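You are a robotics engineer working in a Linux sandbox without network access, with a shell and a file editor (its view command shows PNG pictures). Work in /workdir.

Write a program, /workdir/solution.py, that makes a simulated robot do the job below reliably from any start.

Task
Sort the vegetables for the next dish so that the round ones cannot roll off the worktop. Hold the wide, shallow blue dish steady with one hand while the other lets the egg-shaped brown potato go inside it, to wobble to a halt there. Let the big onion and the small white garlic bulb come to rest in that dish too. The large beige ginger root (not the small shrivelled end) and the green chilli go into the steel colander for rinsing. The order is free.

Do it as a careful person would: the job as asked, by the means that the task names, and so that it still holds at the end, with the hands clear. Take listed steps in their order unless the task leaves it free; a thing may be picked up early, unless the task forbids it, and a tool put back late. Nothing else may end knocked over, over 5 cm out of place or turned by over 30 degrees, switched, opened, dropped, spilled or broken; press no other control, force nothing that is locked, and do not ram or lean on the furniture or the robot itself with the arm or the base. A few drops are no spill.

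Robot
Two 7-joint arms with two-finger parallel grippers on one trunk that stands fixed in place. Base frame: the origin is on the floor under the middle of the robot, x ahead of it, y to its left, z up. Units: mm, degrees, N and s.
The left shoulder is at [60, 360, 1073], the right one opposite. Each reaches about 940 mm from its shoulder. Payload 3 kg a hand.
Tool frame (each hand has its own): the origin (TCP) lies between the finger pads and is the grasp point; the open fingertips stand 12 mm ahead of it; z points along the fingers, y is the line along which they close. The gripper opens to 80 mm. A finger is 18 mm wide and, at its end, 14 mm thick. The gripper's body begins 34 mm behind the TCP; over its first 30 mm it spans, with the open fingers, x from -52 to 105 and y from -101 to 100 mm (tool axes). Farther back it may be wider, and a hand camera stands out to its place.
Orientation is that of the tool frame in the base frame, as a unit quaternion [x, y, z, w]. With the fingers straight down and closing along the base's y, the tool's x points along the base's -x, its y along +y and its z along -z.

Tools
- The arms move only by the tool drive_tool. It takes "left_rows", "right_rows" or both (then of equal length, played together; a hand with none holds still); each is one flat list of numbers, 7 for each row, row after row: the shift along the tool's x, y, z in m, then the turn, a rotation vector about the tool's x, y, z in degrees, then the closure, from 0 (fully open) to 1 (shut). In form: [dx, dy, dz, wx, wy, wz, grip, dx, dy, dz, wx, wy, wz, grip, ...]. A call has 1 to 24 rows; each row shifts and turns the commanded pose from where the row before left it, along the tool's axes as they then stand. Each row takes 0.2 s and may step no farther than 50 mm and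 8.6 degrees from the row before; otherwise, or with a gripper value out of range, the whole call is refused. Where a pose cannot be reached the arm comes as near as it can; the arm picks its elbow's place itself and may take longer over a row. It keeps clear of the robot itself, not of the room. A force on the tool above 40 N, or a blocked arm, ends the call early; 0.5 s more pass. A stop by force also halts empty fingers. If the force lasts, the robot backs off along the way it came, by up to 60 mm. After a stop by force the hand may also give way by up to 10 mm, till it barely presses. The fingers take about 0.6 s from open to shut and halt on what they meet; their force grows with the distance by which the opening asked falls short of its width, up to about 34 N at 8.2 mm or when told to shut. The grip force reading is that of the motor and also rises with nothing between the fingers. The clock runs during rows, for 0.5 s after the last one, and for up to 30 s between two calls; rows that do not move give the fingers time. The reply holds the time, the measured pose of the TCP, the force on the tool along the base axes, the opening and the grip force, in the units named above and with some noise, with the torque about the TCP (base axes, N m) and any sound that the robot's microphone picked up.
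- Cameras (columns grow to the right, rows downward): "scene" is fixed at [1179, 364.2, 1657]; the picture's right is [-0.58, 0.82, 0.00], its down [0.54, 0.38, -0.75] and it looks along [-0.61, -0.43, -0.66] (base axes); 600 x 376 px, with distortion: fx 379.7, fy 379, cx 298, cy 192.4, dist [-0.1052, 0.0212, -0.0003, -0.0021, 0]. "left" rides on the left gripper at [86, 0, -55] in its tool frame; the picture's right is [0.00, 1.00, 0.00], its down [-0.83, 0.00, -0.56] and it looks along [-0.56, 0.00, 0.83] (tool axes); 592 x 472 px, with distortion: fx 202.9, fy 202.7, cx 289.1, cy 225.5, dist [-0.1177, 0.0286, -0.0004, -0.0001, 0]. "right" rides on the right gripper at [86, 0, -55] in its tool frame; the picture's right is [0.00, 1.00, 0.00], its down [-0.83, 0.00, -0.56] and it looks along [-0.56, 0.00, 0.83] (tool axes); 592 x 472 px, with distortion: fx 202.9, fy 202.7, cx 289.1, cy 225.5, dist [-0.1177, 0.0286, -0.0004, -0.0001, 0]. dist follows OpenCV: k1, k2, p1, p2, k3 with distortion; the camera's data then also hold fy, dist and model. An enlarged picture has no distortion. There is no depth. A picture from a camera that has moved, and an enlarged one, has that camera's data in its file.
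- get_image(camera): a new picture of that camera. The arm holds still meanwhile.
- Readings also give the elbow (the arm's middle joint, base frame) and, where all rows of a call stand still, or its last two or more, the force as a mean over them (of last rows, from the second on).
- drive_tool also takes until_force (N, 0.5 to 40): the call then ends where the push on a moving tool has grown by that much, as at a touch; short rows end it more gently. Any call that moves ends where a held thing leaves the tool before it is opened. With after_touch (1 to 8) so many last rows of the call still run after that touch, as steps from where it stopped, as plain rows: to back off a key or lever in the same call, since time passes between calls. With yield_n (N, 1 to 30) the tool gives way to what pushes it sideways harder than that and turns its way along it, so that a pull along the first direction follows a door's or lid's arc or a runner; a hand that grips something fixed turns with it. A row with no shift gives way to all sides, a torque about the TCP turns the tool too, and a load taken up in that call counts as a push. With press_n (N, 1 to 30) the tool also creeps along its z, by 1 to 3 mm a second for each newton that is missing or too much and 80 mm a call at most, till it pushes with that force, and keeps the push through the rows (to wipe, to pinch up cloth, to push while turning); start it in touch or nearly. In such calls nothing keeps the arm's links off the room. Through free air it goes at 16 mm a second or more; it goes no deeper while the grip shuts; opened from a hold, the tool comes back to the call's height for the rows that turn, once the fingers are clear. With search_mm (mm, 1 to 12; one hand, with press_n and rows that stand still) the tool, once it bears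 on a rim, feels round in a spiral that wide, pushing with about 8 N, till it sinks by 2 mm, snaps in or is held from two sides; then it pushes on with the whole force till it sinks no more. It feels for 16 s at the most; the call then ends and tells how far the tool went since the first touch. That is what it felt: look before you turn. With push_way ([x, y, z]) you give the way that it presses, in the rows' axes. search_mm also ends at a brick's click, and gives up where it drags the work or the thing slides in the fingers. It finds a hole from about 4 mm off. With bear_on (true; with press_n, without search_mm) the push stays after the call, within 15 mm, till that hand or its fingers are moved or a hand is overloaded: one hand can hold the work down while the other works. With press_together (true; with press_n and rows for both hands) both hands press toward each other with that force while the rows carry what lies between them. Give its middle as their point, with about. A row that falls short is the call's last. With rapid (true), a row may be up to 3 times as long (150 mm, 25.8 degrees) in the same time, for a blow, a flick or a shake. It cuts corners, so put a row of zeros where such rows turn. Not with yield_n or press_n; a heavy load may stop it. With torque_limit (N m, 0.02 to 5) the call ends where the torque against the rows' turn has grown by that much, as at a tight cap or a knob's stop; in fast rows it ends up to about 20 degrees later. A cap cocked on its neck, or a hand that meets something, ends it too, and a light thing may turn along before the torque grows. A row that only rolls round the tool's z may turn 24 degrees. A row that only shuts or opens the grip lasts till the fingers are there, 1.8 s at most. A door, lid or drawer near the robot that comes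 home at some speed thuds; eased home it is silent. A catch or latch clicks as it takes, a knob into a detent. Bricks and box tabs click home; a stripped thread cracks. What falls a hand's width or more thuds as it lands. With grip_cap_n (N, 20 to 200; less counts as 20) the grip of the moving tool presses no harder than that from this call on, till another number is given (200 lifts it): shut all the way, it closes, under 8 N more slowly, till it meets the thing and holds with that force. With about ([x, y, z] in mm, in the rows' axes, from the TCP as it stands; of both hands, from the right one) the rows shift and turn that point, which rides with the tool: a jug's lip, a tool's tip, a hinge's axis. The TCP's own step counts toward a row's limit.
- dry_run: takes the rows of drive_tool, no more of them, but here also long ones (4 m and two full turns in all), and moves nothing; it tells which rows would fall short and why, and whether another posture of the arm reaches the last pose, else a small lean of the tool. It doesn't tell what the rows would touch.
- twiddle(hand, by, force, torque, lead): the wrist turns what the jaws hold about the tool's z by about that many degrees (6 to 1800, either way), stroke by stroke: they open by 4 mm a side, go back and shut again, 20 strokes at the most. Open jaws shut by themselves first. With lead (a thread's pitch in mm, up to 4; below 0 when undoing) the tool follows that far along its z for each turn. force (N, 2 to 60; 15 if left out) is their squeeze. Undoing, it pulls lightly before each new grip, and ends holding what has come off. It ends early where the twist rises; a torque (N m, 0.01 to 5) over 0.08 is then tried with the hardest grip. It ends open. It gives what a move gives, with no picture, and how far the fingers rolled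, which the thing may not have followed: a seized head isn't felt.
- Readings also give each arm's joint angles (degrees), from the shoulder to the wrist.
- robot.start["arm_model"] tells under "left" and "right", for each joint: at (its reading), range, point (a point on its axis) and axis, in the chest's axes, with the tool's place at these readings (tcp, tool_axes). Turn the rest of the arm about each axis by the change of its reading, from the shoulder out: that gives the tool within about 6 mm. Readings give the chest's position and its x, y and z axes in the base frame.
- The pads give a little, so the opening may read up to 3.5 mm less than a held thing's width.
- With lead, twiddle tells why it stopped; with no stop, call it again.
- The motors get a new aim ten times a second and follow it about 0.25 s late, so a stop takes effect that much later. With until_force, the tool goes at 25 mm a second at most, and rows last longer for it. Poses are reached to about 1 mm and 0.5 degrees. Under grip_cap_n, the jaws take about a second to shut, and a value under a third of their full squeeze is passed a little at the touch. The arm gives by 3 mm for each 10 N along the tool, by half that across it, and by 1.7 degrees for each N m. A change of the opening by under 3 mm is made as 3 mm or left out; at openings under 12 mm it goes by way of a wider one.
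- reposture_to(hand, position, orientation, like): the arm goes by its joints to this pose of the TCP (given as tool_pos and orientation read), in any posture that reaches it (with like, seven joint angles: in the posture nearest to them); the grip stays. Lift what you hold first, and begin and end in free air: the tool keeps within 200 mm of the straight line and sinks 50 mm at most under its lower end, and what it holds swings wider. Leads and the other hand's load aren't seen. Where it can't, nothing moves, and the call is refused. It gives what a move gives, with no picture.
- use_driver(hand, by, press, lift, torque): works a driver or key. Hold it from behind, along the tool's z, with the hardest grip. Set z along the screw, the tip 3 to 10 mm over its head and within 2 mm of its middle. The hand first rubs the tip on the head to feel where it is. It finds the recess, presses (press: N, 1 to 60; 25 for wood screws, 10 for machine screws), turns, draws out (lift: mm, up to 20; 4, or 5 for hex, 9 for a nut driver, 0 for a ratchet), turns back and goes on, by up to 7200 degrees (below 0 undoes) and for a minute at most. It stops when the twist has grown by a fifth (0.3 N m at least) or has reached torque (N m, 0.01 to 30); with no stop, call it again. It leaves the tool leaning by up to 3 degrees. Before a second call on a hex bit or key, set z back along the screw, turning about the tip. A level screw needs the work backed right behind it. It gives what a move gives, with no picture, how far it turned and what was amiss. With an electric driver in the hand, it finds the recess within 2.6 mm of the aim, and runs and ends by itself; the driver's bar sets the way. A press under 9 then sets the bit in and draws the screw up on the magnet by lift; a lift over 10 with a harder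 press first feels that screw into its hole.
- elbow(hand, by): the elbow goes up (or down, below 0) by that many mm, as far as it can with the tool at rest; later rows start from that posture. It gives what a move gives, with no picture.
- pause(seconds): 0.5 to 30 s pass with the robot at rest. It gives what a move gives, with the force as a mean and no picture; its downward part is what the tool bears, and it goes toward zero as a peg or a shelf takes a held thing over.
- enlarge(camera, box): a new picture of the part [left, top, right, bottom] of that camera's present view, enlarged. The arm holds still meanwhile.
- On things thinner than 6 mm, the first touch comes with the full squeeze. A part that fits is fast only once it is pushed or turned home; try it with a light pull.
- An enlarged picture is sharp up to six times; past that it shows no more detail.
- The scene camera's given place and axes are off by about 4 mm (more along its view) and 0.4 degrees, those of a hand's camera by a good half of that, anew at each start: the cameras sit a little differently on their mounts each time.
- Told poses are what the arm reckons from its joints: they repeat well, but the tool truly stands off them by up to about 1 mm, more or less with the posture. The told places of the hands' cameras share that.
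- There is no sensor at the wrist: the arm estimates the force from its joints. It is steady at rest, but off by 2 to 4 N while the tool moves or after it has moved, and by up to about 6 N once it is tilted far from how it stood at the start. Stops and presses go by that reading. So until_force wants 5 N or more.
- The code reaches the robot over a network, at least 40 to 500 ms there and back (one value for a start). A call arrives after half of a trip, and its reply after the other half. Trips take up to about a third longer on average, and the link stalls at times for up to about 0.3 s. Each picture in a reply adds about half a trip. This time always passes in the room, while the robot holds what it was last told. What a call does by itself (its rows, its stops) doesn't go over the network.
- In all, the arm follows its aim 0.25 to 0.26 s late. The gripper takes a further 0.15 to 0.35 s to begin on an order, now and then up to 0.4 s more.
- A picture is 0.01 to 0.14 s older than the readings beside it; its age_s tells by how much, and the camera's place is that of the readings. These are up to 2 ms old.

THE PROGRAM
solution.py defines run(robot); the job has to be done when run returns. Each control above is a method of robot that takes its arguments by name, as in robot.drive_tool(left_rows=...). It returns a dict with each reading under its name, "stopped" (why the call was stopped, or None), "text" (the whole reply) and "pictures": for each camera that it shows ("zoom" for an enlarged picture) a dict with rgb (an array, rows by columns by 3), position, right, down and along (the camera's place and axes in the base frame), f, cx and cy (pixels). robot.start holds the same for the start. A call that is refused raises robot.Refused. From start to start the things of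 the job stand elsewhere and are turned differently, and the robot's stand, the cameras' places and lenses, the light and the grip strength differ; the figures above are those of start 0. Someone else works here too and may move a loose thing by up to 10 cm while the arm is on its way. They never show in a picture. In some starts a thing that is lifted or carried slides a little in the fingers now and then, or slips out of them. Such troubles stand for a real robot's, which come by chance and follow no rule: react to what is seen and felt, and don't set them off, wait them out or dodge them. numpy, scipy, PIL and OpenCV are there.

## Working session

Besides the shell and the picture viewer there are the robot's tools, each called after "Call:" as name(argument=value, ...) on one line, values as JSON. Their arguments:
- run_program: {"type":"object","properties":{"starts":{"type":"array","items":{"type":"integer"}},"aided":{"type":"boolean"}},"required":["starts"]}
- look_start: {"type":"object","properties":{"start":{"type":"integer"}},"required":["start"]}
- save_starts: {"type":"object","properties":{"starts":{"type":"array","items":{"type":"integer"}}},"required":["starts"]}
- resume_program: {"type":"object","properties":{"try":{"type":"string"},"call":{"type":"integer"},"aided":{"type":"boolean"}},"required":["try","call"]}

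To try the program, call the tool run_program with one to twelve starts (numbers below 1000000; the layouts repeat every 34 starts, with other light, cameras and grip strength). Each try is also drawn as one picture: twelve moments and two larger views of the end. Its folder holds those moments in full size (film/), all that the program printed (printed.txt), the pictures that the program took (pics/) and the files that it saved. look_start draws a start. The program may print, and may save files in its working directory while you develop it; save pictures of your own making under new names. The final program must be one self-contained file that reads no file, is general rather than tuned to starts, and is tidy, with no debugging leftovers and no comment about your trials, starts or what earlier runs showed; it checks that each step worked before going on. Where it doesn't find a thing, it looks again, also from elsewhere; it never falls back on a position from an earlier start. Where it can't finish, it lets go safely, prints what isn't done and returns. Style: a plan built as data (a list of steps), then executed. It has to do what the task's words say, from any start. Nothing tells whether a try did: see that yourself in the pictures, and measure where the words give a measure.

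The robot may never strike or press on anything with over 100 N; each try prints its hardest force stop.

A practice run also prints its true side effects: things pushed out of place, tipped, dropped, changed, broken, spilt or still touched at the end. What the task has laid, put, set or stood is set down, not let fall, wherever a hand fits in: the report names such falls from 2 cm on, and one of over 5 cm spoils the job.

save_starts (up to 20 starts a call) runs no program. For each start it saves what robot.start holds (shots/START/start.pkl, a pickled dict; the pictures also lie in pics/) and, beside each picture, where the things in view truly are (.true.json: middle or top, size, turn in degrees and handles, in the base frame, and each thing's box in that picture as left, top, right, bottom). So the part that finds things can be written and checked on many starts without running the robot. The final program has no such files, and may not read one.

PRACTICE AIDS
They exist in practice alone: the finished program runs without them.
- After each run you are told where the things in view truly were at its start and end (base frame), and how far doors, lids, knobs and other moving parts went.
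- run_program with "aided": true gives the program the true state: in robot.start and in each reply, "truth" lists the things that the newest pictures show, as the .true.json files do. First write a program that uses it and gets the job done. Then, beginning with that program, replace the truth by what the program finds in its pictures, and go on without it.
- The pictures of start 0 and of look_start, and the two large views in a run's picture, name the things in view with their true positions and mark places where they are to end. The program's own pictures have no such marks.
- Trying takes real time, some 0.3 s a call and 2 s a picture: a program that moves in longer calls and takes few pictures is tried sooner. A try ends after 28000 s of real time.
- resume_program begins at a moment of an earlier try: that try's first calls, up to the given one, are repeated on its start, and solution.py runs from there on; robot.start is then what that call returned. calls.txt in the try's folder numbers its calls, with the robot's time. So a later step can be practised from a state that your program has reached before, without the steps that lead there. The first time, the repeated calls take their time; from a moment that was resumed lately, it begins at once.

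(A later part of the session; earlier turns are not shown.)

```bash
cd /workdir && cat dev/p4_job.py
```

```text
# ------------------------------------------------------------------------------------ moving

TOUCH = 7.0                     # the force that ends a move toward something


@dataclass
class Load:
    """A vegetable in a hand."""
    name: str
    points: np.ndarray          # its surface, in the tool frame
    taken_at: np.ndarray
    width: float


class Hand:
    def __init__(self, robot, side, readings):
        self.robot, self.side, self.readings = robot, side, readings
        self.opening = FULL_OPENING     # as asked for
        self.yaw = 0.0                  # as asked for: it tells which way round the wrist is turned
        self.load = None
        self.holds_dish = False

    @property
    def pose(self):
        axes = Rotation.from_quat(self.readings[f"{self.side}_orientation"]).as_matrix() * (-1, 1, -1)
        yaw, pitch, roll = Rotation.from_matrix(axes).as_euler("ZYX", degrees=True)
        return np.array([*self.readings[f"{self.side}_tool_pos"], self.yaw + wrapped(yaw - self.yaw), pitch, -roll])

    @property
    def width(self):
        return self.readings[f"{self.side}_width"]

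    def points(self):
        """The hand and what it carries, in the tool frame."""
        return np.vstack([hand_points(self.width), *([self.load.points] if self.load else [])])

    def parts(self):
        """The same as convex pieces in the base frame, which hide what lies behind them."""
        parts = fingers(self.width) + BODY_PARTS
        if self.load:
            parts.append(self.load.points + 5 * unit(self.load.points - self.load.points.mean(0)))
        return [to_base(self.pose, part) for part in parts]

    def is_at(self, pose, distance, angle):
        gap = abs(pose - self.pose)
        return np.linalg.norm(gap[:3]) < distance and gap[3:].max() < angle

    def drive(self, steps, **options):
        """Plays rows of shift and turn at the present opening; tells why it stopped early, if it did."""
        rows = [[*map(float, step), float(1 - self.opening / FULL_OPENING)] for step in steps]
        reply = self.robot.drive_tool(**{f"{self.side}_rows": sum(rows, [])}, **options)
        self.readings.update(reply)
        return reply["stopped"]

    def set_jaws(self, opening, **options):
        self.opening = opening
        self.drive(np.zeros((1, 6)), **options)

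    def shut(self, force):
        self.set_jaws(0.0, grip_cap_n=force)
        self.drive(np.zeros((3, 6)))

    def loosen(self):
        self.set_jaws(min(self.width + RELEASE_GAP, FULL_OPENING))
        self.drive(np.zeros((4, 6)))

    def follow(self, poses, stride, **options):
        """Goes through the poses, easing in and out, by at most stride mm a row."""
        poses = np.vstack([self.pose, poses])
        changes = np.diff(poses, axis=0)
        lengths = np.maximum(np.linalg.norm(changes[:, :3], axis=1) / stride,
                             abs(changes[:, 3:]).sum(1) / min(stride / 4, 8))
        marks = np.append(0, np.cumsum(lengths + 1e-6))
        count = int(marks[-1]) + 3
        speeds = np.minimum(np.minimum(np.arange(count), np.arange(count)[::-1]) + 1, 3)
        stops = np.append(0, np.cumsum(speeds)) / speeds.sum() * marks[-1]
        poses = np.column_stack([np.interp(stops, marks, column) for column in poses.T])
        axes = Rotation.from_matrix(rotation(poses[:, 3:]))
        steps = np.hstack([axes[:-1].inv().apply(np.diff(poses[:, :3], axis=0)) / 1000,
                           (axes[:-1].inv() * axes[1:]).as_rotvec(degrees=True)])
        for first in range(0, count, 24):
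            stopped = self.drive(steps[first:first + 24], **options)
            self.yaw = poses[min(first + 12, count), 3]
            self.check_load()
            if stopped:
                return stopped
        return None

    def move(self, poses, stride):
        """A move through free air, which has to arrive."""
        stopped = self.follow(poses, stride)
        if stopped or not self.is_at(np.atleast_2d(poses)[-1], 6, 4):
            raise Setback(f"the {self.side} hand fell short: {stopped}")

    def rise_to(self, height):
        if height > self.pose[2] + 1:
            self.move(at_height(self.pose, height), 12 if self.load else 25)

    def feel_down_to(self, pose):
        """Goes to the pose, or till it touches something; tells by how much it stays over it."""
        self.follow(pose, 12, until_force=TOUCH)
        return self.pose[2] - pose[2]

    def slide(self, shift):
        """Draws what it grips over the worktop, unless that meets something."""
        self.follow(self.pose + (*shift, 0, 0, 0), 8, until_force=TOUCH)

    def reach_round_rim(self, hold):
        self.set_jaws(hold.opening)
        if self.feel_down_to(hold.pose) > 4:
            raise Setback("the fingers didn't get round the rim")

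    def check_hold(self, name):
        thinnest, thickest = RIM_HOLDS[name].widths
        if not thinnest < self.width < thickest:
            raise Setback(f"the {name} isn't held")

    def check_load(self):
        if self.load and self.width < 0.5 * self.load.width:
            name, self.load = self.load.name, None
            raise Setback(f"the {name} slipped out of the {self.side} hand")


# ----------------------------------------------------------------------------------- the job

ATTEMPTS = 3


class Job:
    def __init__(self, robot):
        self.robot = robot
        readings = dict(robot.start)
        self.hands = {side: Hand(robot, side, readings) for side in SIDES}
        self.mount_errors = {side: mount_error(robot.start["pictures"][side]) for side in SIDES}
        self.overview_error = None      # by how much the fixed camera misplaces the colander
        self.scene = Scene()
        self.carried_out = set()        # the steps whose vegetable was let go in its vessel
        self.colander_shifted = False   # that is done once at most, to leave it near its place

    def other(self, hand):
        return self.hands[OTHER[hand.side]]

    def hand_near(self, name):
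        return self.hands["left" if self.scene.thing(name).centre[1] > 0 else "right"]

    def relief(self, hand, without=None):
        """What this hand has to keep clear of, the other one holding the dish or else waiting."""
        other = self.other(hand)
        pose = other.pose if other.holds_dish else LOOKOUTS[other.side][0]
        return Relief(self.scene, to_base(pose, other.points()), without)

    # Looking

    def view(self, camera):
        picture = self.robot.get_image(camera=camera)["pictures"][camera]
        parts = [part for hand in self.hands.values() for part in hand.parts()]
        return View(picture, self.mount_errors.get(camera, np.zeros(3)), parts)

    def look(self, hand):
        """Brings the scene up to date from a new picture; gives the names of what is accounted for."""
        scene, view = self.scene, self.view(hand.side)
        shown = {holder.load.name for holder in self.hands.values() if holder.load}
        shown |= {"dish" for holder in self.hands.values() if holder.holds_dish}
        for name in PROFILES:
            vessel = find_vessel(view, name)
            if vessel:
                shown.add(name)
                scene.set_vessel(name, vessel)
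        shown |= {name for name in KINDS if name not in shown and self.spot(view, name)}
        scene.chayotes.append(find_chayotes(view))
        if scene.board is None:
            scene.board = find_board(view)
        if scene.wall is None and hand.side == "left":
            scene.wall = find_wall(view)
        return shown

    def spot(self, view, name):
        """Whether the view shows the vegetable near where it was; if so, its place is noted."""
        scene = self.scene
        known = scene.vegetables.get(name)
        others = [seen for other, seen in scene.vegetables.items() if other != name]
        for seen in find_vegetables(view, name, scene.vessels):
            taken = seen.vessel is None and any(level_gap(seen.centre, other.centre) < 20 for other in others)
            if not taken and (known is None or level_gap(seen.centre, known.centre) < 140):
                # In a vessel, things hide each other's outlines unless they are seen from above.
                if known is None or known.vessel is None or seen.vessel is None or view.slant(seen.centre) < 0.7:
                    scene.vegetables[name] = seen
                return True
        if known is None or known.vessel is None:
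            return False
        return peeps_out(view, KINDS[name], scene.vessels[known.vessel].centre, PROFILES[known.vessel][0, 1])

    def search(self, name):
        """Looks from one lookout after the other, till one shows the thing."""
        self.scene.vegetables.pop(name, None)
        if any(hand.holds_dish for hand in self.hands.values()):
            raise Setback(f"the {name} is out of sight")
        for lookouts in zip(*LOOKOUTS.values()):
            for hand, lookout in zip(self.hands.values(), lookouts):
                self.make_way(hand)
                self.travel(hand, lookout)
                if name in self.look(hand):
                    return
        raise Setback(f"the {name} is nowhere to be seen")

    def look_into(self, hand, name):
        """Looks into a vessel from above; gives the names of what is accounted for."""
        for _ in range(2):
            hand.rise_to(LOOK_HEIGHT)
            if not self.other(hand).holds_dish:
                self.make_way(hand)
                self.travel(hand, choose_viewpoint(self.scene, self.relief(hand), hand, name))
            shown = self.look(hand)
            if name in shown:
                return shown
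            self.search(name)
        raise Setback(f"the {name} can't be made out from above")

    def has_moved(self, hand, name, if_unseen=False):
        """Whether a vessel has left its place, by this hand's camera or else by the other's."""
        if self.other(hand).holds_dish:
            self.other(hand).check_hold("dish")
            return False
        for camera in (hand.side, OTHER[hand.side]):
            vessel = find_vessel(self.view(camera), name)
            if vessel:
                return level_gap(vessel.centre, self.scene.vessels[name].centre) > 9
        return if_unseen

    def watch_colander(self, hand):
        """The colander stands too high for a low hand's camera, so the fixed one checks its place."""
        known = self.scene.vessels.get("colander")
        if self.overview_error is not None and level_gap(hand.pose, known.centre) < 450:
            seen = find_colander(self.view("scene"))
            if seen and 30 < level_gap(seen.centre + self.overview_error, known.centre) < 140:
                self.scene.set_vessel("colander", Vessel(seen.centre + self.overview_error))
                raise Setback("the colander has been moved")

    # Getting about

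    def travel(self, hand, goal):
        """Goes up, across and down to a pose in free air."""
        if hand.is_at(goal, 1.0, 1.0):
            return
        other, turning = self.other(hand), (0, 1)
        if other.holds_dish:
            leaving = level_gap(goal, other.pose) > level_gap(hand.pose, other.pose)
            turning = (0.5, 1) if leaving else (0, 0.5)
        poses = route(Relief(self.scene), hand, goal, turning)
        hand.rise_to(poses[0, 2])
        hand.move(poses, 22 if hand.load else 40)
        if poses[-1, 2] > goal[2] + 1 and hand.feel_down_to(goal) > 5:
            raise Setback(f"something is in the way of the {hand.side} hand")

    def park(self, hand):
        if not hand.is_at(LOOKOUTS[hand.side][0], 5, 3):
            self.travel(hand, LOOKOUTS[hand.side][0])

    def make_way(self, hand):
        if not self.other(hand).holds_dish:
            self.park(self.other(hand))

    def home_in(self, hand, name, choose):
        """Comes down over a pose in two stages, each time only once two looks agree on the thing's place."""
        choice, stage = choose(hand, name), 0
        for _ in range(7):
            expected, last = self.scene.thing(name).centre, choice
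            self.travel(hand, at_height(choice.pose, choice.pose[2] + HOVER if stage else LOOK_HEIGHT))
            if name not in self.look(hand):
                hand.rise_to(hand.pose[2] + 50)
                if name not in self.look(hand):
                    self.search(name)
                    self.make_way(hand)
            self.watch_colander(hand)
            choice = choose(hand, name)
            shift = level_gap(self.scene.thing(name).centre, expected)
            if shift > 25 or abs(choice.pose - last.pose)[3:].max() > 40:
                stage = 0
            elif shift < (6 if stage else 12):
                stage += 1
            if stage == 2:
                self.travel(hand, at_height(choice.pose, hand.pose[2]))
                return choice
        raise Setback(f"the {name} doesn't stay where it is")

    # Handling

    def hand_for(self, step):
        """The hand that takes the vegetable best, of those that reach its vessel."""
        costs = {}
        for hand in self.hands.values():
            leaning = lattice([0], (-30, 0, 30), (-25, 0, 25)).reshape(-1, 3)
            over_vessel = np.hstack([np.tile(self.scene.vessels[step.vessel].centre, (len(leaning), 1)), leaning])
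            if np.isfinite(strain(hand.side, over_vessel)).any():
                with suppress(Setback):
                    grasp = self.grasp_for(hand, step.vegetable)
                    costs[hand] = grasp.cost - 0.1 * SIDES[hand.side] * grasp.pose[1]
        if not costs:
            raise Setback(f"no hand can take the {step.vegetable} to the {step.vessel}")
        return min(costs, key=costs.get)

    def rim_hold_for(self, hand, name):
        return choose_rim_hold(self.scene, self.relief(hand, name), hand, name)

    def grasp_for(self, hand, name):
        return choose_grasp(self.scene, self.relief(hand, name), hand, name)

    def shift_colander(self, name):
        """Draws the colander a little way off a vegetable, if that lies in its shelter."""
        seen = self.scene.vegetables[name]
        away = (self.scene.vessels["colander"].centre - seen.centre) * (1, 1, 0)
        if seen.vessel or self.colander_shifted or np.linalg.norm(away) > COLANDER_SHELTER:
            return
        hand = self.hand_near("colander")
        self.look_into(hand, "colander")
        hold = self.rim_hold_for(hand, "colander")
        self.travel(hand, at_height(hold.pose, LOOK_HEIGHT))
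        hand.reach_round_rim(hold)
        hand.shut(RIM_HOLDS["colander"].squeeze)
        hand.check_hold("colander")
        self.colander_shifted = True
        hand.slide(COLANDER_SHIFT * unit(away))
        self.let_go(hand)
        self.look_into(hand, "colander")

    def steady_dish(self, hand):
        self.make_way(hand)
        hand.reach_round_rim(self.home_in(hand, "dish", self.rim_hold_for))
        if self.has_moved(self.other(hand), "dish"):
            raise Setback("the dish has been moved")
        hand.shut(RIM_HOLDS["dish"].squeeze)
        hand.holds_dish = True
        hand.check_hold("dish")

    def pick(self, hand, name):
        """Draws the vegetable clear and lifts it; one that had to be taken by its end is taken anew."""
        for tries_left in (2, 1, 0):
            grasp = self.home_in(hand, name, self.grasp_for)
            way_out = choose_way_out(self.scene, self.relief(hand, name), name, grasp)
            self.grip(hand, name, grasp)
            if way_out.any():
                hand.slide(way_out)
                hand.load.taken_at = hand.pose
            if not (grasp.by_end and tries_left):
                break
            self.set_free(hand)
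        hand.rise_to(hand.pose[2] + 20)

    def grip(self, hand, name, grasp):
        kind = KINDS[name]
        if grasp.opening < hand.opening - 3:
            hand.set_jaws(grasp.opening)
        if hand.feel_down_to(grasp.pose) > 5:
            raise Setback(f"the hand met something on its way down to the {name}")
        hand.shut(kind.squeeze)
        if not max(grasp.width - 14, 6) < hand.width < grasp.width + 10:
            raise Setback(f"the fingers didn't close on the {name} as they should")
        seen = self.scene.vegetables.pop(name)
        surface = np.vstack([seen.surface(-kind.waist)[::13], seen.surface(kind.waist)[::13]])
        hand.load = Load(name, to_tool(at_height(grasp.pose, hand.pose[2]), surface), hand.pose, hand.width)

    def put(self, hand, step):
        """Lowers the vegetable into its vessel, and lets go if the vessel is still where it was."""
        entry = PROFILES[step.vessel][-1, 1] + 55
        hand.rise_to(entry)
        for attempt in range(3):
            release = choose_release(self.scene, self.relief(hand), hand, step)
            self.travel(hand, at_height(release.pose, max(entry, release.pose[2] + 20)))
            if not self.has_moved(hand, step.vessel, if_unseen=attempt == 0):
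                if hand.feel_down_to(release.pose) < 18 and not self.has_moved(hand, step.vessel):
                    break
            self.look_into(hand, step.vessel)
        else:
            raise Setback(f"the way into the {step.vessel} is blocked")
        self.set_free(hand, step.vessel)
        self.carried_out.add(step)

    def set_free(self, hand, vessel_name=None):
        """Opens the fingers a little round what they carry, and draws them up."""
        load, hand.load = hand.load, None
        points = to_base(hand.pose, load.points)
        self.scene.vegetables[load.name] = vegetable_at(points.mean(0), points, vessel_name)
        hand.loosen()
        hand.move(at_height(hand.pose, hand.pose[2] + 30), 6)
        self.withdraw(hand)

    def withdraw(self, hand):
        hand.rise_to(LOOK_HEIGHT)
        if hand.opening < FULL_OPENING:
            hand.set_jaws(FULL_OPENING)

    def see_at_rest(self, hand, step):
        """Watches the vegetable till it lies still, and checks that it does so in its vessel."""
        name, last = step.vegetable, None
        shown = self.look_into(hand, step.vessel)
        for _ in range(10):
            if name not in shown:
                self.search(name)
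                break
            centre = self.scene.vegetables[name].centre
            if last is not None and level_gap(centre, last) < 1.0:
                break
            last = centre
            self.robot.pause(seconds=1.0)
            shown = self.look(hand)
        if not self.is_done(step):
            self.carried_out.discard(step)
            raise Setback(f"the {name} didn't stay in the {step.vessel}")

    def let_go(self, hand):
        """Leaves the hand empty, open and clear over the worktop."""
        if hand.load:
            place = hand.load.taken_at
            self.travel(hand, at_height(place, place[2] + 30))
            hand.feel_down_to(place)
            self.set_free(hand)
        if hand.holds_dish:
            with suppress(Setback):
                self.park(self.other(hand))
            hand.set_jaws(RIM_HOLDS["dish"].opening)
            hand.holds_dish = False
        if hand.opening == 0:
            hand.loosen()
        self.withdraw(hand)

    # The plan

    def perform(self, step):
        for name in (step.vessel, step.vegetable):
            if self.scene.thing(name) is None:
                self.search(name)
        if self.is_done(step):
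            return
        if step.vessel == "colander":
            self.shift_colander(step.vegetable)
        hand = self.hand_for(step)
        if step.steadied:
            self.steady_dish(self.other(hand))
        self.make_way(hand)
        self.pick(hand, step.vegetable)
        self.put(hand, step)
        self.see_at_rest(hand, step)
        if step.steadied:
            self.let_go(self.other(hand))

    def is_done(self, step):
        seen = self.scene.vegetables.get(step.vegetable)
        if seen is None or seen.vessel != step.vessel or (step.steadied and step not in self.carried_out):
            return False
        return level_gap(seen.centre, self.scene.vessels[step.vessel].centre) < WELL[step.vessel]

    def attempt(self, action, *arguments):
        """Tries an action; after a setback, both hands let go and look anew. Tells whether it worked."""
        try:
            action(*arguments)
            return True
        except (Setback, self.robot.Refused) as setback:
            print(f"Setback: {setback}")
        for hand in sorted(self.hands.values(), key=lambda hand: hand.holds_dish):
            with suppress(Setback, self.robot.Refused):
                self.let_go(hand)
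        with suppress(Setback, self.robot.Refused):
            self.survey()
        return False

    def clear_hands(self):
        for hand in self.hands.values():
            self.park(hand)

    def survey(self):
        self.clear_hands()
        shown = self.look(self.hands["left"]) | self.look(self.hands["right"])
        seen = find_colander(self.view("scene")) if "colander" in shown else None
        if seen:
            self.overview_error = self.scene.vessels["colander"].centre - seen.centre

    def review(self):
        """Looks into the vessels once more, and forgets what should be there but isn't in view."""
        for vessel_name in list(self.scene.vessels):
            shown = self.look_into(self.hand_near(vessel_name), vessel_name)
            self.scene.vegetables = {name: seen for name, seen in self.scene.vegetables.items()
                                     if name in shown or seen.vessel != vessel_name}

    def execute(self, plan):
        """Works through the plan, and once more through what isn't done; gives what is left then."""
        self.attempt(self.survey)
        for _ in range(2):
            for step in plan:
                for _ in range(ATTEMPTS):
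                    if self.attempt(self.perform, step):
                        break
            self.attempt(self.review)
            undone = [step for step in plan if not self.is_done(step)]
            if not undone:
                break
        self.attempt(self.clear_hands)
        return undone


def run(robot):
    undone = Job(robot).execute(PLAN)
    for step in undone:
        print(f"Not done: the {step.vegetable} isn't in the {step.vessel}.")
    if not undone:
        print("All the vegetables are sorted.")
```

```bash
cd /workdir && ls runs/ && ls runs/015* && ls runs/015*/* | head -100
```

```text
002_start14
003_start16
004_start0
008_start104
008_start105
008_start117
008_start119
008_start37
008_start51
008_start69
008_start85
009_start0
010_start0
011_start1
011_start2
011_start3
011_start4
012_start3
012_start5
012_start6
012_start7
013_start10
013_start11
013_start12
013_start13
013_start14
013_start15
013_start8
013_start9
014_start16
014_start17
014_start18
014_start19
015_start16
015_start9
runs/015_start16:
calls.txt
film
film.png
log.txt
pics
printed.txt
solution.py
v01.pkl
v02.pkl
v03.pkl
v04.pkl
v05.pkl
v06.pkl
v07.pkl
v08.pkl
v09.pkl
v10.pkl
v11.pkl
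v12.pkl
v13.pkl
v14.pkl
v15.pkl
v16.pkl
v17.pkl
v18.pkl
v19.pkl
v20.pkl
v21.pkl
v22.pkl
v23.pkl
v24.pkl
v25.pkl
v26.pkl
v27.pkl
v28.pkl
v29.pkl
v30.pkl
v31.pkl
v32.pkl
v33.pkl
v34.pkl
v35.pkl
v36.pkl
v37.pkl
v38.pkl
v39.pkl
v40.pkl
v41.pkl
v42.pkl
v43.pkl
v44.pkl
v45.pkl
v46.pkl
v47.pkl
v48.pkl
v49.pkl
v50.pkl
v51.pkl
v52.pkl
v53.pkl
v54.pkl
v55.pkl
v56.pkl
v57.pkl
v58.pkl
v59.pkl
v60.pkl
v61.pkl
v62.pkl
v63.pkl

runs/015_start9:
calls.txt
film
film.png
log.txt
pics
printed.txt
solution.py
v01.pkl
v02.pkl
v03.pkl
v04.pkl
v05.pkl
v06.pkl
v07.pkl
v08.pkl
v09.pkl
v10.pkl
v11.pkl
v12.pkl
v13.pkl
v14.pkl
v15.pkl
v16.pkl
v17.pkl
v18.pkl
v19.pkl
v20.pkl
v21.pkl
v22.pkl
v23.pkl
v24.pkl
v25.pkl
v26.pkl
v27.pkl
v28.pkl
v29.pkl
v30.pkl
v31.pkl
v32.pkl
v33.pkl
v34.pkl
v35.pkl
v36.pkl
v37.pkl
v38.pkl
v39.pkl
v40.pkl
v41.pkl
v42.pkl
v43.pkl
v44.pkl
v45.pkl
v46.pkl
v47.pkl
v48.pkl
v49.pkl
v50.pkl
runs/015_start16/calls.txt
runs/015_start16/film.png
runs/015_start16/log.txt
runs/015_start16/printed.txt
runs/015_start16/solution.py
runs/015_start16/v01.pkl
runs/015_start16/v02.pkl
runs/015_start16/v03.pkl
runs/015_start16/v04.pkl
runs/015_start16/v05.pkl
runs/015_start16/v06.pkl
runs/015_start16/v07.pkl
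runs/015_start16/v08.pkl
runs/015_start16/v09.pkl
runs/015_start16/v10.pkl
runs/015_start16/v11.pkl
runs/015_start16/v12.pkl
runs/015_start16/v13.pkl
runs/015_start16/v14.pkl
runs/015_start16/v15.pkl
runs/015_start16/v16.pkl
runs/015_start16/v17.pkl
runs/015_start16/v18.pkl
runs/015_start16/v19.pkl
runs/015_start16/v20.pkl
runs/015_start16/v21.pkl
runs/015_start16/v22.pkl
runs/015_start16/v23.pkl
runs/015_start16/v24.pkl
runs/015_start16/v25.pkl
runs/015_start16/v26.pkl
runs/015_start16/v27.pkl
runs/015_start16/v28.pkl
runs/015_start16/v29.pkl
runs/015_start16/v30.pkl
runs/015_start16/v31.pkl
runs/015_start16/v32.pkl
runs/015_start16/v33.pkl
runs/015_start16/v34.pkl
runs/015_start16/v35.pkl
runs/015_start16/v36.pkl
runs/015_start16/v37.pkl
runs/015_start16/v38.pkl
runs/015_start16/v39.pkl
runs/015_start16/v40.pkl
runs/015_start16/v41.pkl
runs/015_start16/v42.pkl
runs/015_start16/v43.pkl
runs/015_start16/v44.pkl
runs/015_start16/v45.pkl
runs/015_start16/v46.pkl
runs/015_start16/v47.pkl
runs/015_start16/v48.pkl
runs/015_start16/v49.pkl
runs/015_start16/v50.pkl
runs/015_start16/v51.pkl
runs/015_start16/v52.pkl
runs/015_start16/v53.pkl
runs/015_start16/v54.pkl
runs/015_start16/v55.pkl
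runs/015_start16/v56.pkl
runs/015_start16/v57.pkl
runs/015_start16/v58.pkl
runs/015_start16/v59.pkl
runs/015_start16/v60.pkl
runs/015_start16/v61.pkl
runs/015_start16/v62.pkl
runs/015_start16/v63.pkl
runs/015_start9/calls.txt
runs/015_start9/film.png
runs/015_start9/log.txt
runs/015_start9/printed.txt
runs/015_start9/solution.py
runs/015_start9/v01.pkl
runs/015_start9/v02.pkl
runs/015_start9/v03.pkl
runs/015_start9/v04.pkl
runs/015_start9/v05.pkl
runs/015_start9/v06.pkl
runs/015_start9/v07.pkl
runs/015_start9/v08.pkl
runs/015_start9/v09.pkl
runs/015_start9/v10.pkl
runs/015_start9/v11.pkl
runs/015_start9/v12.pkl
runs/015_start9/v13.pkl
runs/015_start9/v14.pkl
runs/015_start9/v15.pkl
runs/015_start9/v16.pkl
runs/015_start9/v17.pkl
runs/015_start9/v18.pkl
runs/015_start9/v19.pkl
runs/015_start9/v20.pkl
runs/015_start9/v21.pkl
runs/015_start9/v22.pkl
runs/015_start9/v23.pkl
runs/015_start9/v24.pkl
runs/015_start9/v25.pkl
runs/015_start9/v26.pkl
runs/015_start9/v27.pkl
```

```bash
cd /workdir && awk '/== Step\(vegetable=.garlic/{f=1} f' runs/015_start16/log.txt | cut -c1-210 | sed 's/ j\[.*el[-0-9]*//' | head -150
```

```text
== Step(vegetable='garlic', vessel='dish', seat=(-30, -6), steadied=False)
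choose_grasp left ['garlic'] [661.9 238.8 920.9 -25.   10.    0. ] open 78 cost 9.8 w 55.98560287612603  (0.0s)
  #75 t119.6 r n12  -> [ 690.  -349.9 1178.6    0.1    8.1    0.1] w80.0 g0.0 F[-1.0, -2.4, 0.3] 
choose_grasp left ['garlic'] [661.9 238.8 920.9 -25.   10.    0. ] open 78 cost 9.8 w 55.98560287612603  (0.0s)
  #76 t121.5 l n6  -> [ 662.3  239.  1064.9  -25.4   10.    -0.3] w80.0 g0.0 F[1.0, -0.1, 0.1] 
LOOK v29 left garlic~[-0.2  0. ] onion~[-0.8 -1.9] potato~[ 1.8 -2.5]
choose_grasp left ['garlic'] [661.7 238.6 920.9 -25.   10.    0. ] open 78 cost 9.0 w 55.98560287612603  (0.0s)
  #78 t123.6 l n4  -> [661.5 237.7 986.9 -24.8   9.9   0.2] w80.0 g0.0 F[0.4, -0.5, 0.2] 
LOOK v30 left garlic~[-1.  -0.2]
choose_grasp left ['garlic'] [660.9 238.3 920.9 -25.   10.    0. ] open 78 cost 9.0 w 55.98560287612603  (0.0s)
  #80 t127.6 l n8 {'until_force': 7.0} -> [661.5 238.6 921.4 -24.8   9.9   0.1] w80.0 g0.1 F[0.3, -0.7, 0.3] 
  #81 t129.4 l n1 {'grip_cap_n': 25} -> [661.5 238.6 921.3 -24.9   9.9   0.1] w54.8 g22.6 F[0.0, -0.8, 1.1] 
  #82 t130.5 l n3  -> [661.5 238.6 921.3 -24.9   9.9   0.1] w54.8 g22.2 F[0.0, -0.9, 1.2] 
  #83 t131.9 l n4  -> [661.4 238.1 941.  -24.9   9.9   0.1] w54.8 g22.3 F[0.2, 0.2, -1.0] 
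  #84 t133.8 l n7  -> [ 661.7  238.7 1000.7  -24.9    9.9    0.1] w54.8 g21.8 F[1.2, 1.3, -0.4] 
choose_release left ['garlic'] [612.3 -55.2 934.4 -15.   10.   12. ] open 68 cost 0.0 w None  (1.2s)
  #85 t138.9 l n16  -> [611.3 -55.5 999.4 -15.3  10.   11.7] w54.8 g21.9 F[0.3, -0.1, -1.3] 
   truth moved garlic [661. 239. 926.] [ 611.  -54. 1003.] tilt 12
has_moved dish {'if_unseen': True} False views 31 31
  #87 t142.3 l n8 {'until_force': 7.0} -> [612.  -55.2 934.3 -14.9  10.4  12.1] w54.8 g22.3 F[-0.4, -1.0, 0.1] 
   truth moved garlic [ 611.  -54. 1003.] [612. -54. 938.] tilt 12
has_moved dish {} False views 32 33
  #90 t143.7 l n1  -> [612.1 -55.2 934.5 -14.9  10.4  12.1] w67.8 g0.1 F[-0.3, -0.9, 0.4] 
  #91 t145.1 l n4  -> [612.1 -55.2 934.5 -14.9  10.4  12.1] w67.8 g0.0 F[-0.3, -0.9, 0.5] 
  #92 t147.2 l n8  -> [612.4 -55.2 964.6 -14.9  10.4  12.1] w67.8 g0.1 F[1.8, 0.0, 0.5] 
  #93 t149.2 l n7  -> [ 611.9  -54.9 1064.9  -14.9   10.3   12.2] w67.8 g0.1 F[1.0, -0.7, 0.6] 
  #94 t150.2 l n1  -> [ 611.8  -54.9 1064.9  -14.9   10.3   12.2] w79.8 g0.0 F[1.0, -0.8, 0.7] 
  #95 t152.8 l n10  -> [ 669.2    1.9 1081.1   30.    20.1   12. ] w79.8 g0.1 F[0.1, 0.6, 0.4] 
   truth moved garlic [612. -54. 939.] [611. -56. 932.] tilt 8
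LOOK v34 left dish~[-1.  1.] garlic@dis~[-0.5 -1.3]
LOOK v35 left dish~[-1.  1.] garlic@dis~[-0.5 -1.3]
== Step(vegetable='potato', vessel='dish', seat=None, steadied=True)
choose_grasp left ['potato'] [559.6 324.5 929.  -95.    0.    0. ] open 80 cost 15.9 w 63.635628709164806  (0.1s)
  #99 t159.1 l n9  -> [ 689.9  251.1 1170.5   -0.     7.8    0.1] w79.8 g0.2 F[0.5, -1.4, 0.9] 
choose_rim_hold right ['dish'] [ 622.3 -143.5  943.   -10.     0.   -30. ] open 66 cost 0.0 w None  (0.0s)
  #100 t161.5 r n9  -> [ 622.9 -143.5 1065.   -10.2   -0.1  -30. ] w80.0 g0.0 F[0.8, -0.9, 1.8] 
LOOK v36 right dish~[-0.2 -0.2] garlic@dis~[ 1.5 -1.3]
  SCENE v37 (array([-0.5,  0.5]), '')
choose_rim_hold right ['dish'] [ 623.1 -144.8  943.   -10.     0.   -30. ] open 66 cost 0.0 w None  (0.0s)
  #103 t163.7 r n4  -> [ 623.4 -144.5 1008.5   -9.6   -0.   -30. ] w80.0 g0.1 F[0.2, -0.2, 2.2] 
LOOK v38 right dish~[ 0.  -0.2] garlic@dis~[ 1.8 -1.3]
  SCENE v39 (array([-0.5,  0.5]), '')
choose_rim_hold right ['dish'] [ 623.3 -144.8  943.   -10.     0.   -30. ] open 66 cost 0.0 w None  (0.0s)
  #106 t165.5 r n1  -> [ 623.4 -144.5 1008.7   -9.6   -0.   -30. ] w66.0 g0.1 F[0.3, -0.1, 2.1] 
  #107 t168.8 r n8 {'until_force': 7.0} -> [ 623.3 -144.4  943.4  -10.    -0.1  -30. ] w66.0 g0.1 F[-0.3, -0.8, 2.4] 
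has_moved dish {} False views 40 40
  #109 t171.3 r n1 {'grip_cap_n': 20.0} -> [ 623.2 -144.4  944.2  -10.    -0.1  -30.9] w21.0 g18.1 F[0.8, 2.1, 1.8] 
  #110 t172.4 r n3  -> [ 623.1 -144.4  944.2  -10.    -0.1  -30.8] w21.0 g17.1 F[0.6, 2.3, 2.1] 
choose_grasp left ['potato'] [559.6 324.5 929.  -95.    0.    0. ] open 80 cost 16.5 w 63.635628709164806  (0.1s)
  #111 t176.8 l n18  -> [ 558.9  324.4 1065.5  -95.2    0.2    0. ] w79.8 g0.0 F[1.1, -0.2, -0.8] 
   truth moved garlic [611. -56. 932.] [612. -60. 932.] tilt 3
LOOK v41 left dish~[0.  1.8] garlic@dis~[0.8 2.7] onion~[-2.4  1.8] potato~[ 0.4 -0.3]
choose_grasp left ['potato'] [558.  322.7 929.  -90.    0.    0. ] open 80 cost 14.0 w 61.0  (0.1s)
  #113 t178.9 l n4  -> [557.9 323.1 994.2 -89.9   0.   -0. ] w79.8 g0.1 F[1.6, 0.3, -0.3] 
LOOK v42 left dish~[0.  1.8] onion~[-3.   1.2] potato~[-0.2  0.8]
choose_grasp left ['potato'] [558.  331.7 929.  -95.    0.    0. ] open 80 cost 12.6 w 60.647044614889566  (0.1s)
  #115 t180.7 l n3  -> [557.6 330.7 994.6 -94.9  -0.2  -0. ] w79.8 g0.1 F[0.7, 0.2, 0.1] 
  #116 t184.1 l n8 {'until_force': 7.0} -> [558.4 332.4 929.1 -94.9  -0.2  -0. ] w79.8 g0.0 F[-0.1, 1.6, 0.0] 
  #117 t186.0 l n1 {'grip_cap_n': 30} -> [558.2 332.4 929.  -94.9  -0.1  -0.1] w64.3 g32.5 F[-0.5, 1.4, 0.1] 
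  #118 t187.2 l n3  -> [558.2 332.4 929.  -94.9  -0.1  -0.1] w64.2 g32.7 F[0.0, 1.3, 0.2] 
  #119 t188.5 l n4  -> [558.1 332.2 949.3 -94.9  -0.1  -0.1] w64.2 g32.6 F[1.0, 1.1, -1.6] 
  #120 t190.5 l n7  -> [558.  332.4 999.3 -94.9  -0.1  -0.1] w64.2 g32.8 F[-1.6, -0.8, -3.3] 
choose_release left ['potato'] [ 658.5  -25.5  957.  -105.   -20.     0. ] open 77 cost 0.0 w None  (2.3s)
  #121 t197.3 l n19  -> [ 659.5  -26.2  998.6 -105.1  -19.8    0.3] w64.3 g33.1 F[0.5, 0.1, -1.9] 
has_moved dish {'if_unseen': True} False views 43 42
  #122 t199.6 l n6 {'until_force': 7.0} -> [ 657.9  -25.4  957.9 -104.8  -20.1   -0.1] w64.3 g33.2 F[0.9, 0.4, -0.3] 
has_moved dish {} False views 43 42
  #123 t200.8 l n1  -> [ 657.9  -25.4  958.  -104.8  -20.1   -0.1] w77.2 g0.1 F[1.2, 0.3, 0.8] 
  #124 t202.2 l n4  -> [ 657.9  -25.4  957.8 -104.8  -20.1   -0.1] w77.2 g0.1 F[1.2, 0.2, 0.7] 
  #125 t204.3 l n8  -> [ 657.7  -25.1  987.9 -104.8  -20.1   -0.1] w77.2 g0.1 F[0.1, -0.7, -0.6] 
  #126 t206.1 l n6  -> [ 657.4  -25.1 1065.5 -104.8  -20.    -0.1] w77.2 g0.0 F[0.3, 2.1, -1.1] 
  #127 t207.4 l n1  -> [ 657.3  -25.1 1065.6 -104.8  -20.    -0.1] w80.0 g0.1 F[0.3, 2.0, -1.1] 
   truth moved potato [558. 331. 926.] [663. -41. 936.] tilt 39
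LOOK v43 left dish~[-0.2  0.2] garlic~[-121.2   64. ] potato@dis~[-5.9 13.2]
LOOK v44 left dish~[-0.2  0.2] garlic~[-121.2   64.2] potato@dis~[-5.9 13.2]
  #131 t215.3 l n24  -> [ 690.9  243.2 1166.4   -5.4    7.7    1.9] w80.0 g0.1 F[2.6, 1.0, -0.3] 
  #132 t216.2 l n2  -> [ 691.5  249.7 1168.7   -0.4    8.     0.1] w80.0 g0.0 F[1.2, -0.4, -0.8] 
  #133 t217.8 r n1  -> [ 623.7 -145.   943.2  -10.1    0.1  -30.1] w66.1 g0.0 F[0.5, -2.6, 0.2] 
  #134 t219.7 r n7  -> [ 622.8 -144.9 1065.1  -10.1    0.1  -30.1] w66.1 g0.0 F[0.7, -1.6, 0.1] 
  #135 t220.9 r n1  -> [ 622.8 -144.8 1065.2  -10.     0.1  -30.1] w80.0 g0.1 F[0.6, -1.6, 0.2] 
== Step(vegetable='onion', vessel='dish', seat=None, steadied=False)
choose_grasp left ['onion'] [665.  386.2 938.8   0.   30.    0. ] open 80 cost 13.7 w 71.42971205735572  (0.0s)
  #136 t223.4 r n9  -> [ 689.3 -350.2 1180.    -0.4    8.3    0.1] w80.0 g0.0 F[-0.4, 0.2, 0.0] 
choose_grasp left ['onion'] [665.  386.2 938.8   0.   30.    0. ] open 80 cost 13.7 w 71.42971205735572  (0.0s)
  #137 t225.7 l n7  -> [ 664.1  387.3 1065.     0.4   30.    -0.2] w80.0 g0.0 F[0.6, -1.2, 2.7] 
LOOK v45 left onion~[-1.1  1. ]
choose_grasp left ['onion'] [666.9 386.  938.8   0.   30.    0. ] open 80 cost 13.6 w 73.80961047225789  (0.0s)
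  #139 t227.7 l n4  -> [ 666.2  385.1 1004.5   -0.    30.1    0.1] w80.0 g0.0 F[1.2, 0.5, 1.6] 
LOOK v46 left onion~[-1.6  0.8]
choose_grasp left ['onion'] [666.3 385.8 938.8   0.   30.    0. ] open 80 cost 13.5 w 72.87263226366167  (0.0s)
  #141 t231.7 l n8 {'until_force': 7.0} -> [667.2 385.7 938.9  -0.   30.1   0.1] w80.0 g0.1 F[2.0, -0.6, 1.5] 
  #142 t233.1 l n1 {'grip_cap_n': 30} -> [667.2 385.6 939.   -0.   30.1   0.1] w72.1 g33.0 F[2.0, -0.6, 1.4] 
  #143 t234.2 l n3  -> [667.2 385.6 939.   -0.   30.1   0.1] w72.1 g33.1 F[2.1, -0.6, 1.4] 
  #144 t235.6 l n4  -> [667.4 386.1 958.5  -0.   30.1   0.1] w72.1 g32.9 F[0.1, 0.3, -1.5] 
  #145 t237.4 l n6  -> [ 666.9  386.2 1000.5   -0.    30.1    0.1] w72.1 g33.1 F[1.0, 0.5, -1.3] 
choose_release left ['onion'] [ 604.1  -77.2  959.4 -105.    10.     0. ] open 80 cost 0.0 w None  (1.5s)
  #146 t244.4 l n24  -> [ 613.5   -1.1 1028.   -87.7    8.5    2.1] w72.1 g32.8 F[0.0, 0.3, -2.9] 
  #147 t245.9 l n5  -> [ 602.7  -77.6 1023.3 -105.    10.2   -0.1] w72.1 g33.1 F[1.3, 0.1, -1.2] 
  #148 t247.5 l n4 {'until_force': 7.0} -> [ 604.2  -77.  1000.5 -104.9   10.2   -0.1] w72.1 g32.4 F[1.2, 0.2, -1.8] 
   truth moved onion [664. 385. 939.] [604. -74. 999.] tilt 20
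has_moved dish {'if_unseen': True} False views 47 47
  #150 t248.8 l n6 {'until_force': 7.0} -> [ 604.4  -77.4  999.7 -104.9   10.2   -0.1] w72.1 g32.7 F[1.2, -0.2, -1.1] STOP stopped in row 3 (left hand): the force on the to
  #151 t251.0 l n8  -> [ 603.9  -77.1 1064.2 -104.9   10.2   -0.1] w72.1 g33.3 F[1.0, 1.6, -3.4] 
  #152 t253.7 l n10  -> [ 603.6  -87.9 1084.7 -135.3   19.8    0.1] w72.1 g33.2 F[0.7, 0.9, -2.2] 
   truth moved onion [604. -74. 999.] [ 605.  -86. 1085.] tilt 9
LOOK v48 left dish~[0.  0.5] potato@dis~[-1.7 -3. ]
choose_release left ['onion'] [ 603.5  -70.9  957.9 -135.    10.     0. ] open 80 cost 0.0 w None  (1.6s)
  #154 t257.9 l n6  -> [ 603.8  -70.7 1000.2 -135.1    9.9   -0.1] w72.1 g32.9 F[0.5, -0.7, -0.8] 
   truth moved onion [ 605.  -86. 1085.] [605. -68. 999.] tilt 19
has_moved dish {'if_unseen': False} False views 49 49
  #156 t259.1 l n6 {'until_force': 7.0} -> [ 603.9  -70.9  999.5 -135.2   10.    -0. ] w72.1 g32.9 F[1.3, -1.5, 0.5] STOP stopped in row 3 (left hand): the force on the too
  #157 t261.3 l n8  -> [ 603.3  -71.6 1064.9 -135.1    9.9   -0.1] w72.1 g33.1 F[1.1, 0.6, -1.4] 
  #158 t262.7 l n4  -> [ 603.9  -87.3 1085.1 -134.6   19.8   -0.1] w72.1 g33.0 F[0.9, 2.4, -2.8] 
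   truth moved onion [605. -68. 999.] [ 605.  -85. 1085.] tilt 7
LOOK v50 left dish~[0.  0.5] potato@dis~[-2.6 -2.9]
choose_release left ['onion'] [ 603.2  -70.7  957.5 -150.    10.     0. ] open 80 cost 0.0 w None  (1.5s)
  #160 t266.9 l n7  -> [ 603.7  -70.2 1000.1 -150.2   10.1    0.2] w72.1 g33.0 F[-0.3, 1.6, -1.1] 
   truth moved onion [ 605.  -85. 1085.] [605. -69. 999.] tilt 17
has_moved dish {'if_unseen': False} False views 51 51
  #162 t268.1 l n6 {'until_force': 7.0} -> [ 604.1  -70.1  998.6 -150.2   10.1    0.2] w72.1 g32.9 F[-0.2, 1.5, -1.2] STOP stopped in row 2 (left hand): the force on the to
  #163 t270.3 l n8  -> [ 603.6  -70.7 1065.3 -150.2   10.1    0.2] w72.1 g33.2 F[0.4, 0.9, -2.2] 
  #164 t271.7 l n4  -> [ 595.6  -76.7 1085.6 -150.    20.3    0. ] w72.1 g32.5 F[1.1, 1.2, -3.6] 
   truth moved onion [605. -69. 999.] [ 597.  -75. 1086.] tilt 4
LOOK v52 left dish~[0.  0.5] potato@dis~[-2.6 -3.2]
Setback: the way into the dish is blocked
  #166 t277.7 l n24  -> [ 639.7  210.8 1011.   -57.1    9.6    8.4] w72.1 g32.7 F[0.5, 1.1, -0.6] 
  #167 t281.6 l n17  -> [666.  384.6 966.8  -0.4  30.4   0.5] w72.1 g33.1 F[-0.1, 0.3, 0.2] 
  #168 t283.5 l n5 {'until_force': 7.0} -> [667.4 385.9 938.8   0.2  30.    0.3] w72.1 g32.1 F[0.2, 0.1, 0.8] 
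  #169 t284.4 l n1  -> [667.5 385.8 938.7   0.4  30.2  -0.2] w80.0 g0.0 F[0.0, 0.0, 2.2] 
  #170 t285.8 l n4  -> [667.5 385.8 938.8   0.4  30.2  -0.2] w80.0 g0.1 F[0.0, 0.0, 2.2] 
  #171 t287.9 l n8  -> [667.3 385.9 968.6   0.4  30.2  -0.2] w80.0 g0.0 F[0.5, 0.0, 1.4] 
  #172 t289.7 l n6  -> [ 667.   386.2 1064.9    0.4   30.1   -0.2] w80.0 g0.1 F[1.4, -0.7, -0.6] 
  #173 t291.7 l n7  -> [ 689.2  249.7 1170.4   -0.     7.7    0.1] w80.0 g0.0 F[1.0, 1.7, -1.6] 
   truth moved onion [ 597.  -75. 1086.] [659. 383. 939.] tilt 5
LOOK v53 left dish~[-1.2  2.8] garlic@dis~[-3.7 -0.5] onion~[ 0.9 -0.2] potato@dis~[-3.9 -1. ]
LOOK v54 right chilli@col~[4.3 9.5] colander~[-0.5  0.2] dish~[-0.2  1.2] garlic@dis~[-2.7 -2. ] ginger@col~[-0.4 -4.4] potato@dis~[-2.9 -2.5]
  SCENE v55 (array([0.5, 0.5]), '')
== Step(vegetable='onion', vessel='dish', seat=None, steadied=False)
choose_grasp left ['onion'] [663.8 382.8 938.8   0.   30.    0. ] open 80 cost 13.6 w 74.2162666941128  (0.0s)
choose_grasp left ['onion'] [663.8 382.8 938.8   0.   30.    0. ] open 80 cost 13.6 w 74.2162666941128  (0.0s)
  #177 t295.9 l n7  -> [ 664.4  383.9 1064.8   -0.1   30.1    0. ] w80.0 g0.0 F[1.3, -1.1, 1.1] 
LOOK v56 left onion~[-0.4  1.7]
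choose_grasp left ['onion'] [662.6 384.7 938.8   0.   30.    0. ] open 80 cost 13.4 w 73.82733905183234  (0.0s)
  #179 t297.9 l n4  -> [ 662.5  384.  1004.9   -0.3   30.1    0.1] w80.0 g0.0 F[1.1, -0.3, -0.1] 
LOOK v57 left onion~[-0.4  1.4]
choose_grasp left ['onion'] [662.5 384.4 938.8   0.   30.    0. ] open 80 cost 13.4 w 73.40955381924975  (0.0s)
  #181 t301.9 l n8 {'until_force': 7.0} -> [661.9 385.  938.6   0.2  30.2   0.1] w80.0 g0.0 F[1.5, 1.1, 0.7] 
  #182 t303.6 l n1 {'grip_cap_n': 30} -> [662.  385.  938.8   0.2  30.2   0.1] w72.3 g32.8 F[1.7, 1.1, 0.8] 
  #183 t304.7 l n3  -> [662.  385.  938.8   0.2  30.2   0.1] w72.3 g32.7 F[1.6, 1.2, 0.6] 
  #184 t306.1 l n4  -> [662.  384.6 959.2   0.2  30.1   0.1] w72.3 g33.5 F[1.2, 0.7, -1.5] 
```

```bash
cd /workdir && cat dev/show.py && cat dev/t_dbg.py && python3 dev/show.py 015_start16 43 44
```

```text
import sys,pickle,numpy as np,cv2
from PIL import Image
sys.dont_write_bytecode=True
exec(open('/workdir/dev/p1_data.py').read()+open('/workdir/dev/p2_vision.py').read())
def load(run,n):
    p,err,parts,truth,ves=pickle.load(open(f'/workdir/runs/{run}/v{int(n):02d}.pkl','rb'))
    return View(p,err,parts),truth,{k:Vessel(*v) for k,v in ves.items()}
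if __name__=='__main__':
    ims=[]; run=None
    for a in sys.argv[1:]:
        if not a.isdigit(): run=a; continue
        v,_,_=load(run,a); im=v.picture['rgb'].copy()
        m=np.isnan(v.colours[...,0]).astype(np.uint8)
        cv2.drawContours(im,cv2.findContours(m,cv2.RETR_LIST,cv2.CHAIN_APPROX_NONE)[0],-1,(255,0,0),1)
        cv2.putText(im,f'{run} {a}',(5,420),0,.6,(255,255,0),2); ims.append(im[:430])
    while len(ims)%3 and len(ims)>3: ims.append(ims[0]*0)
    Image.fromarray(np.vstack([np.hstack(ims[i:i+3]) for i in range(0,len(ims),3)])).save('/workdir/view/o.png')
import sys; sys.path.insert(0,'/workdir/dev')
exec(open('/workdir/dev/show.py').read().split("if __name__")[0])
np.set_printoptions(precision=1,suppress=True,linewidth=200)
run,name=sys.argv[1:3]; kind=KINDS[name]; tiles=[]
TN={'potato':'potato','onion':'onion','garlic':'garlic bulb','ginger':'ginger root','chilli':'chilli'}
for n in sys.argv[3:]:
    view,tr,ves=load(run,n); c=np.array(tr[TN[name]]['centre'],float); print(n,'origin',view.origin,'truth',c,'slant',view.slant(c))
    points=view.plane(WORKTOP+kind.waist,1.0); m0=coloured(view,points,kind.warm,kind.green); w=wooden(view,points)
    mask=m0&~w if kind.warm[0]>0.25 else m0
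    mask=ndimage.binary_fill_holes(ndimage.binary_closing(mask,iterations=2))
    in_view=depth_in(np.pad(np.isfinite(view.colour(points,LIGHT)),1))[1:-1,1:-1]>4
    sec=np.zeros_like(mask)
    for window,patch in patches(mask,0.55*kind.core[0]):
        section=section_of(view,kind,points[window],patch)
        if section.sum()<50: continue
        seen=vegetable_with(points[window],section)
        if level_gap(seen.centre,c)>80: continue
        sec[window]|=section
        print('   core %.1f'%depth_in(np.pad(section,1)).max(),'inview',in_view[window][patch].all(),'len %.0f'%np.ptp(seen.spots@heading(np.arange(0,180,10))[:,:2].T,axis=0).max(),'plump %.2f'%(patch.sum()/cv2.contourArea(cv2.convexHull(np.argwhere(patch)))),seen.centre)
    print('   found',[(s.centre,s.vessel) for s in find_vegetables(view,name,ves)])
    px=view.pixels(points); im=np.stack([np.nan_to_num(read_off(view.picture['rgb'][...,k].astype(float),px)) for k in range(3)],-1).astype(np.uint8)
    i,j=(c-points[0,0])[:2].astype(int); sl=(slice(max(i-90,0),i+90),slice(max(j-90,0),j+90))
    im=cv2.resize(im[sl],None,fx=3,fy=3)
    for m,col in ((m0,(0,255,0)),(w,(0,0,255)),(sec,(255,0,0))):
        cv2.drawContours(im,cv2.findContours(cv2.resize(m[sl].astype(np.uint8),None,fx=3,fy=3),cv2.RETR_LIST,cv2.CHAIN_APPROX_NONE)[0],-1,col,1)
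    t=np.zeros((540,540,3),np.uint8); t[:im.shape[0],:im.shape[1]]=im; tiles.append(t)
Image.fromarray(np.hstack(tiles)).save('/workdir/view/o.png')
```

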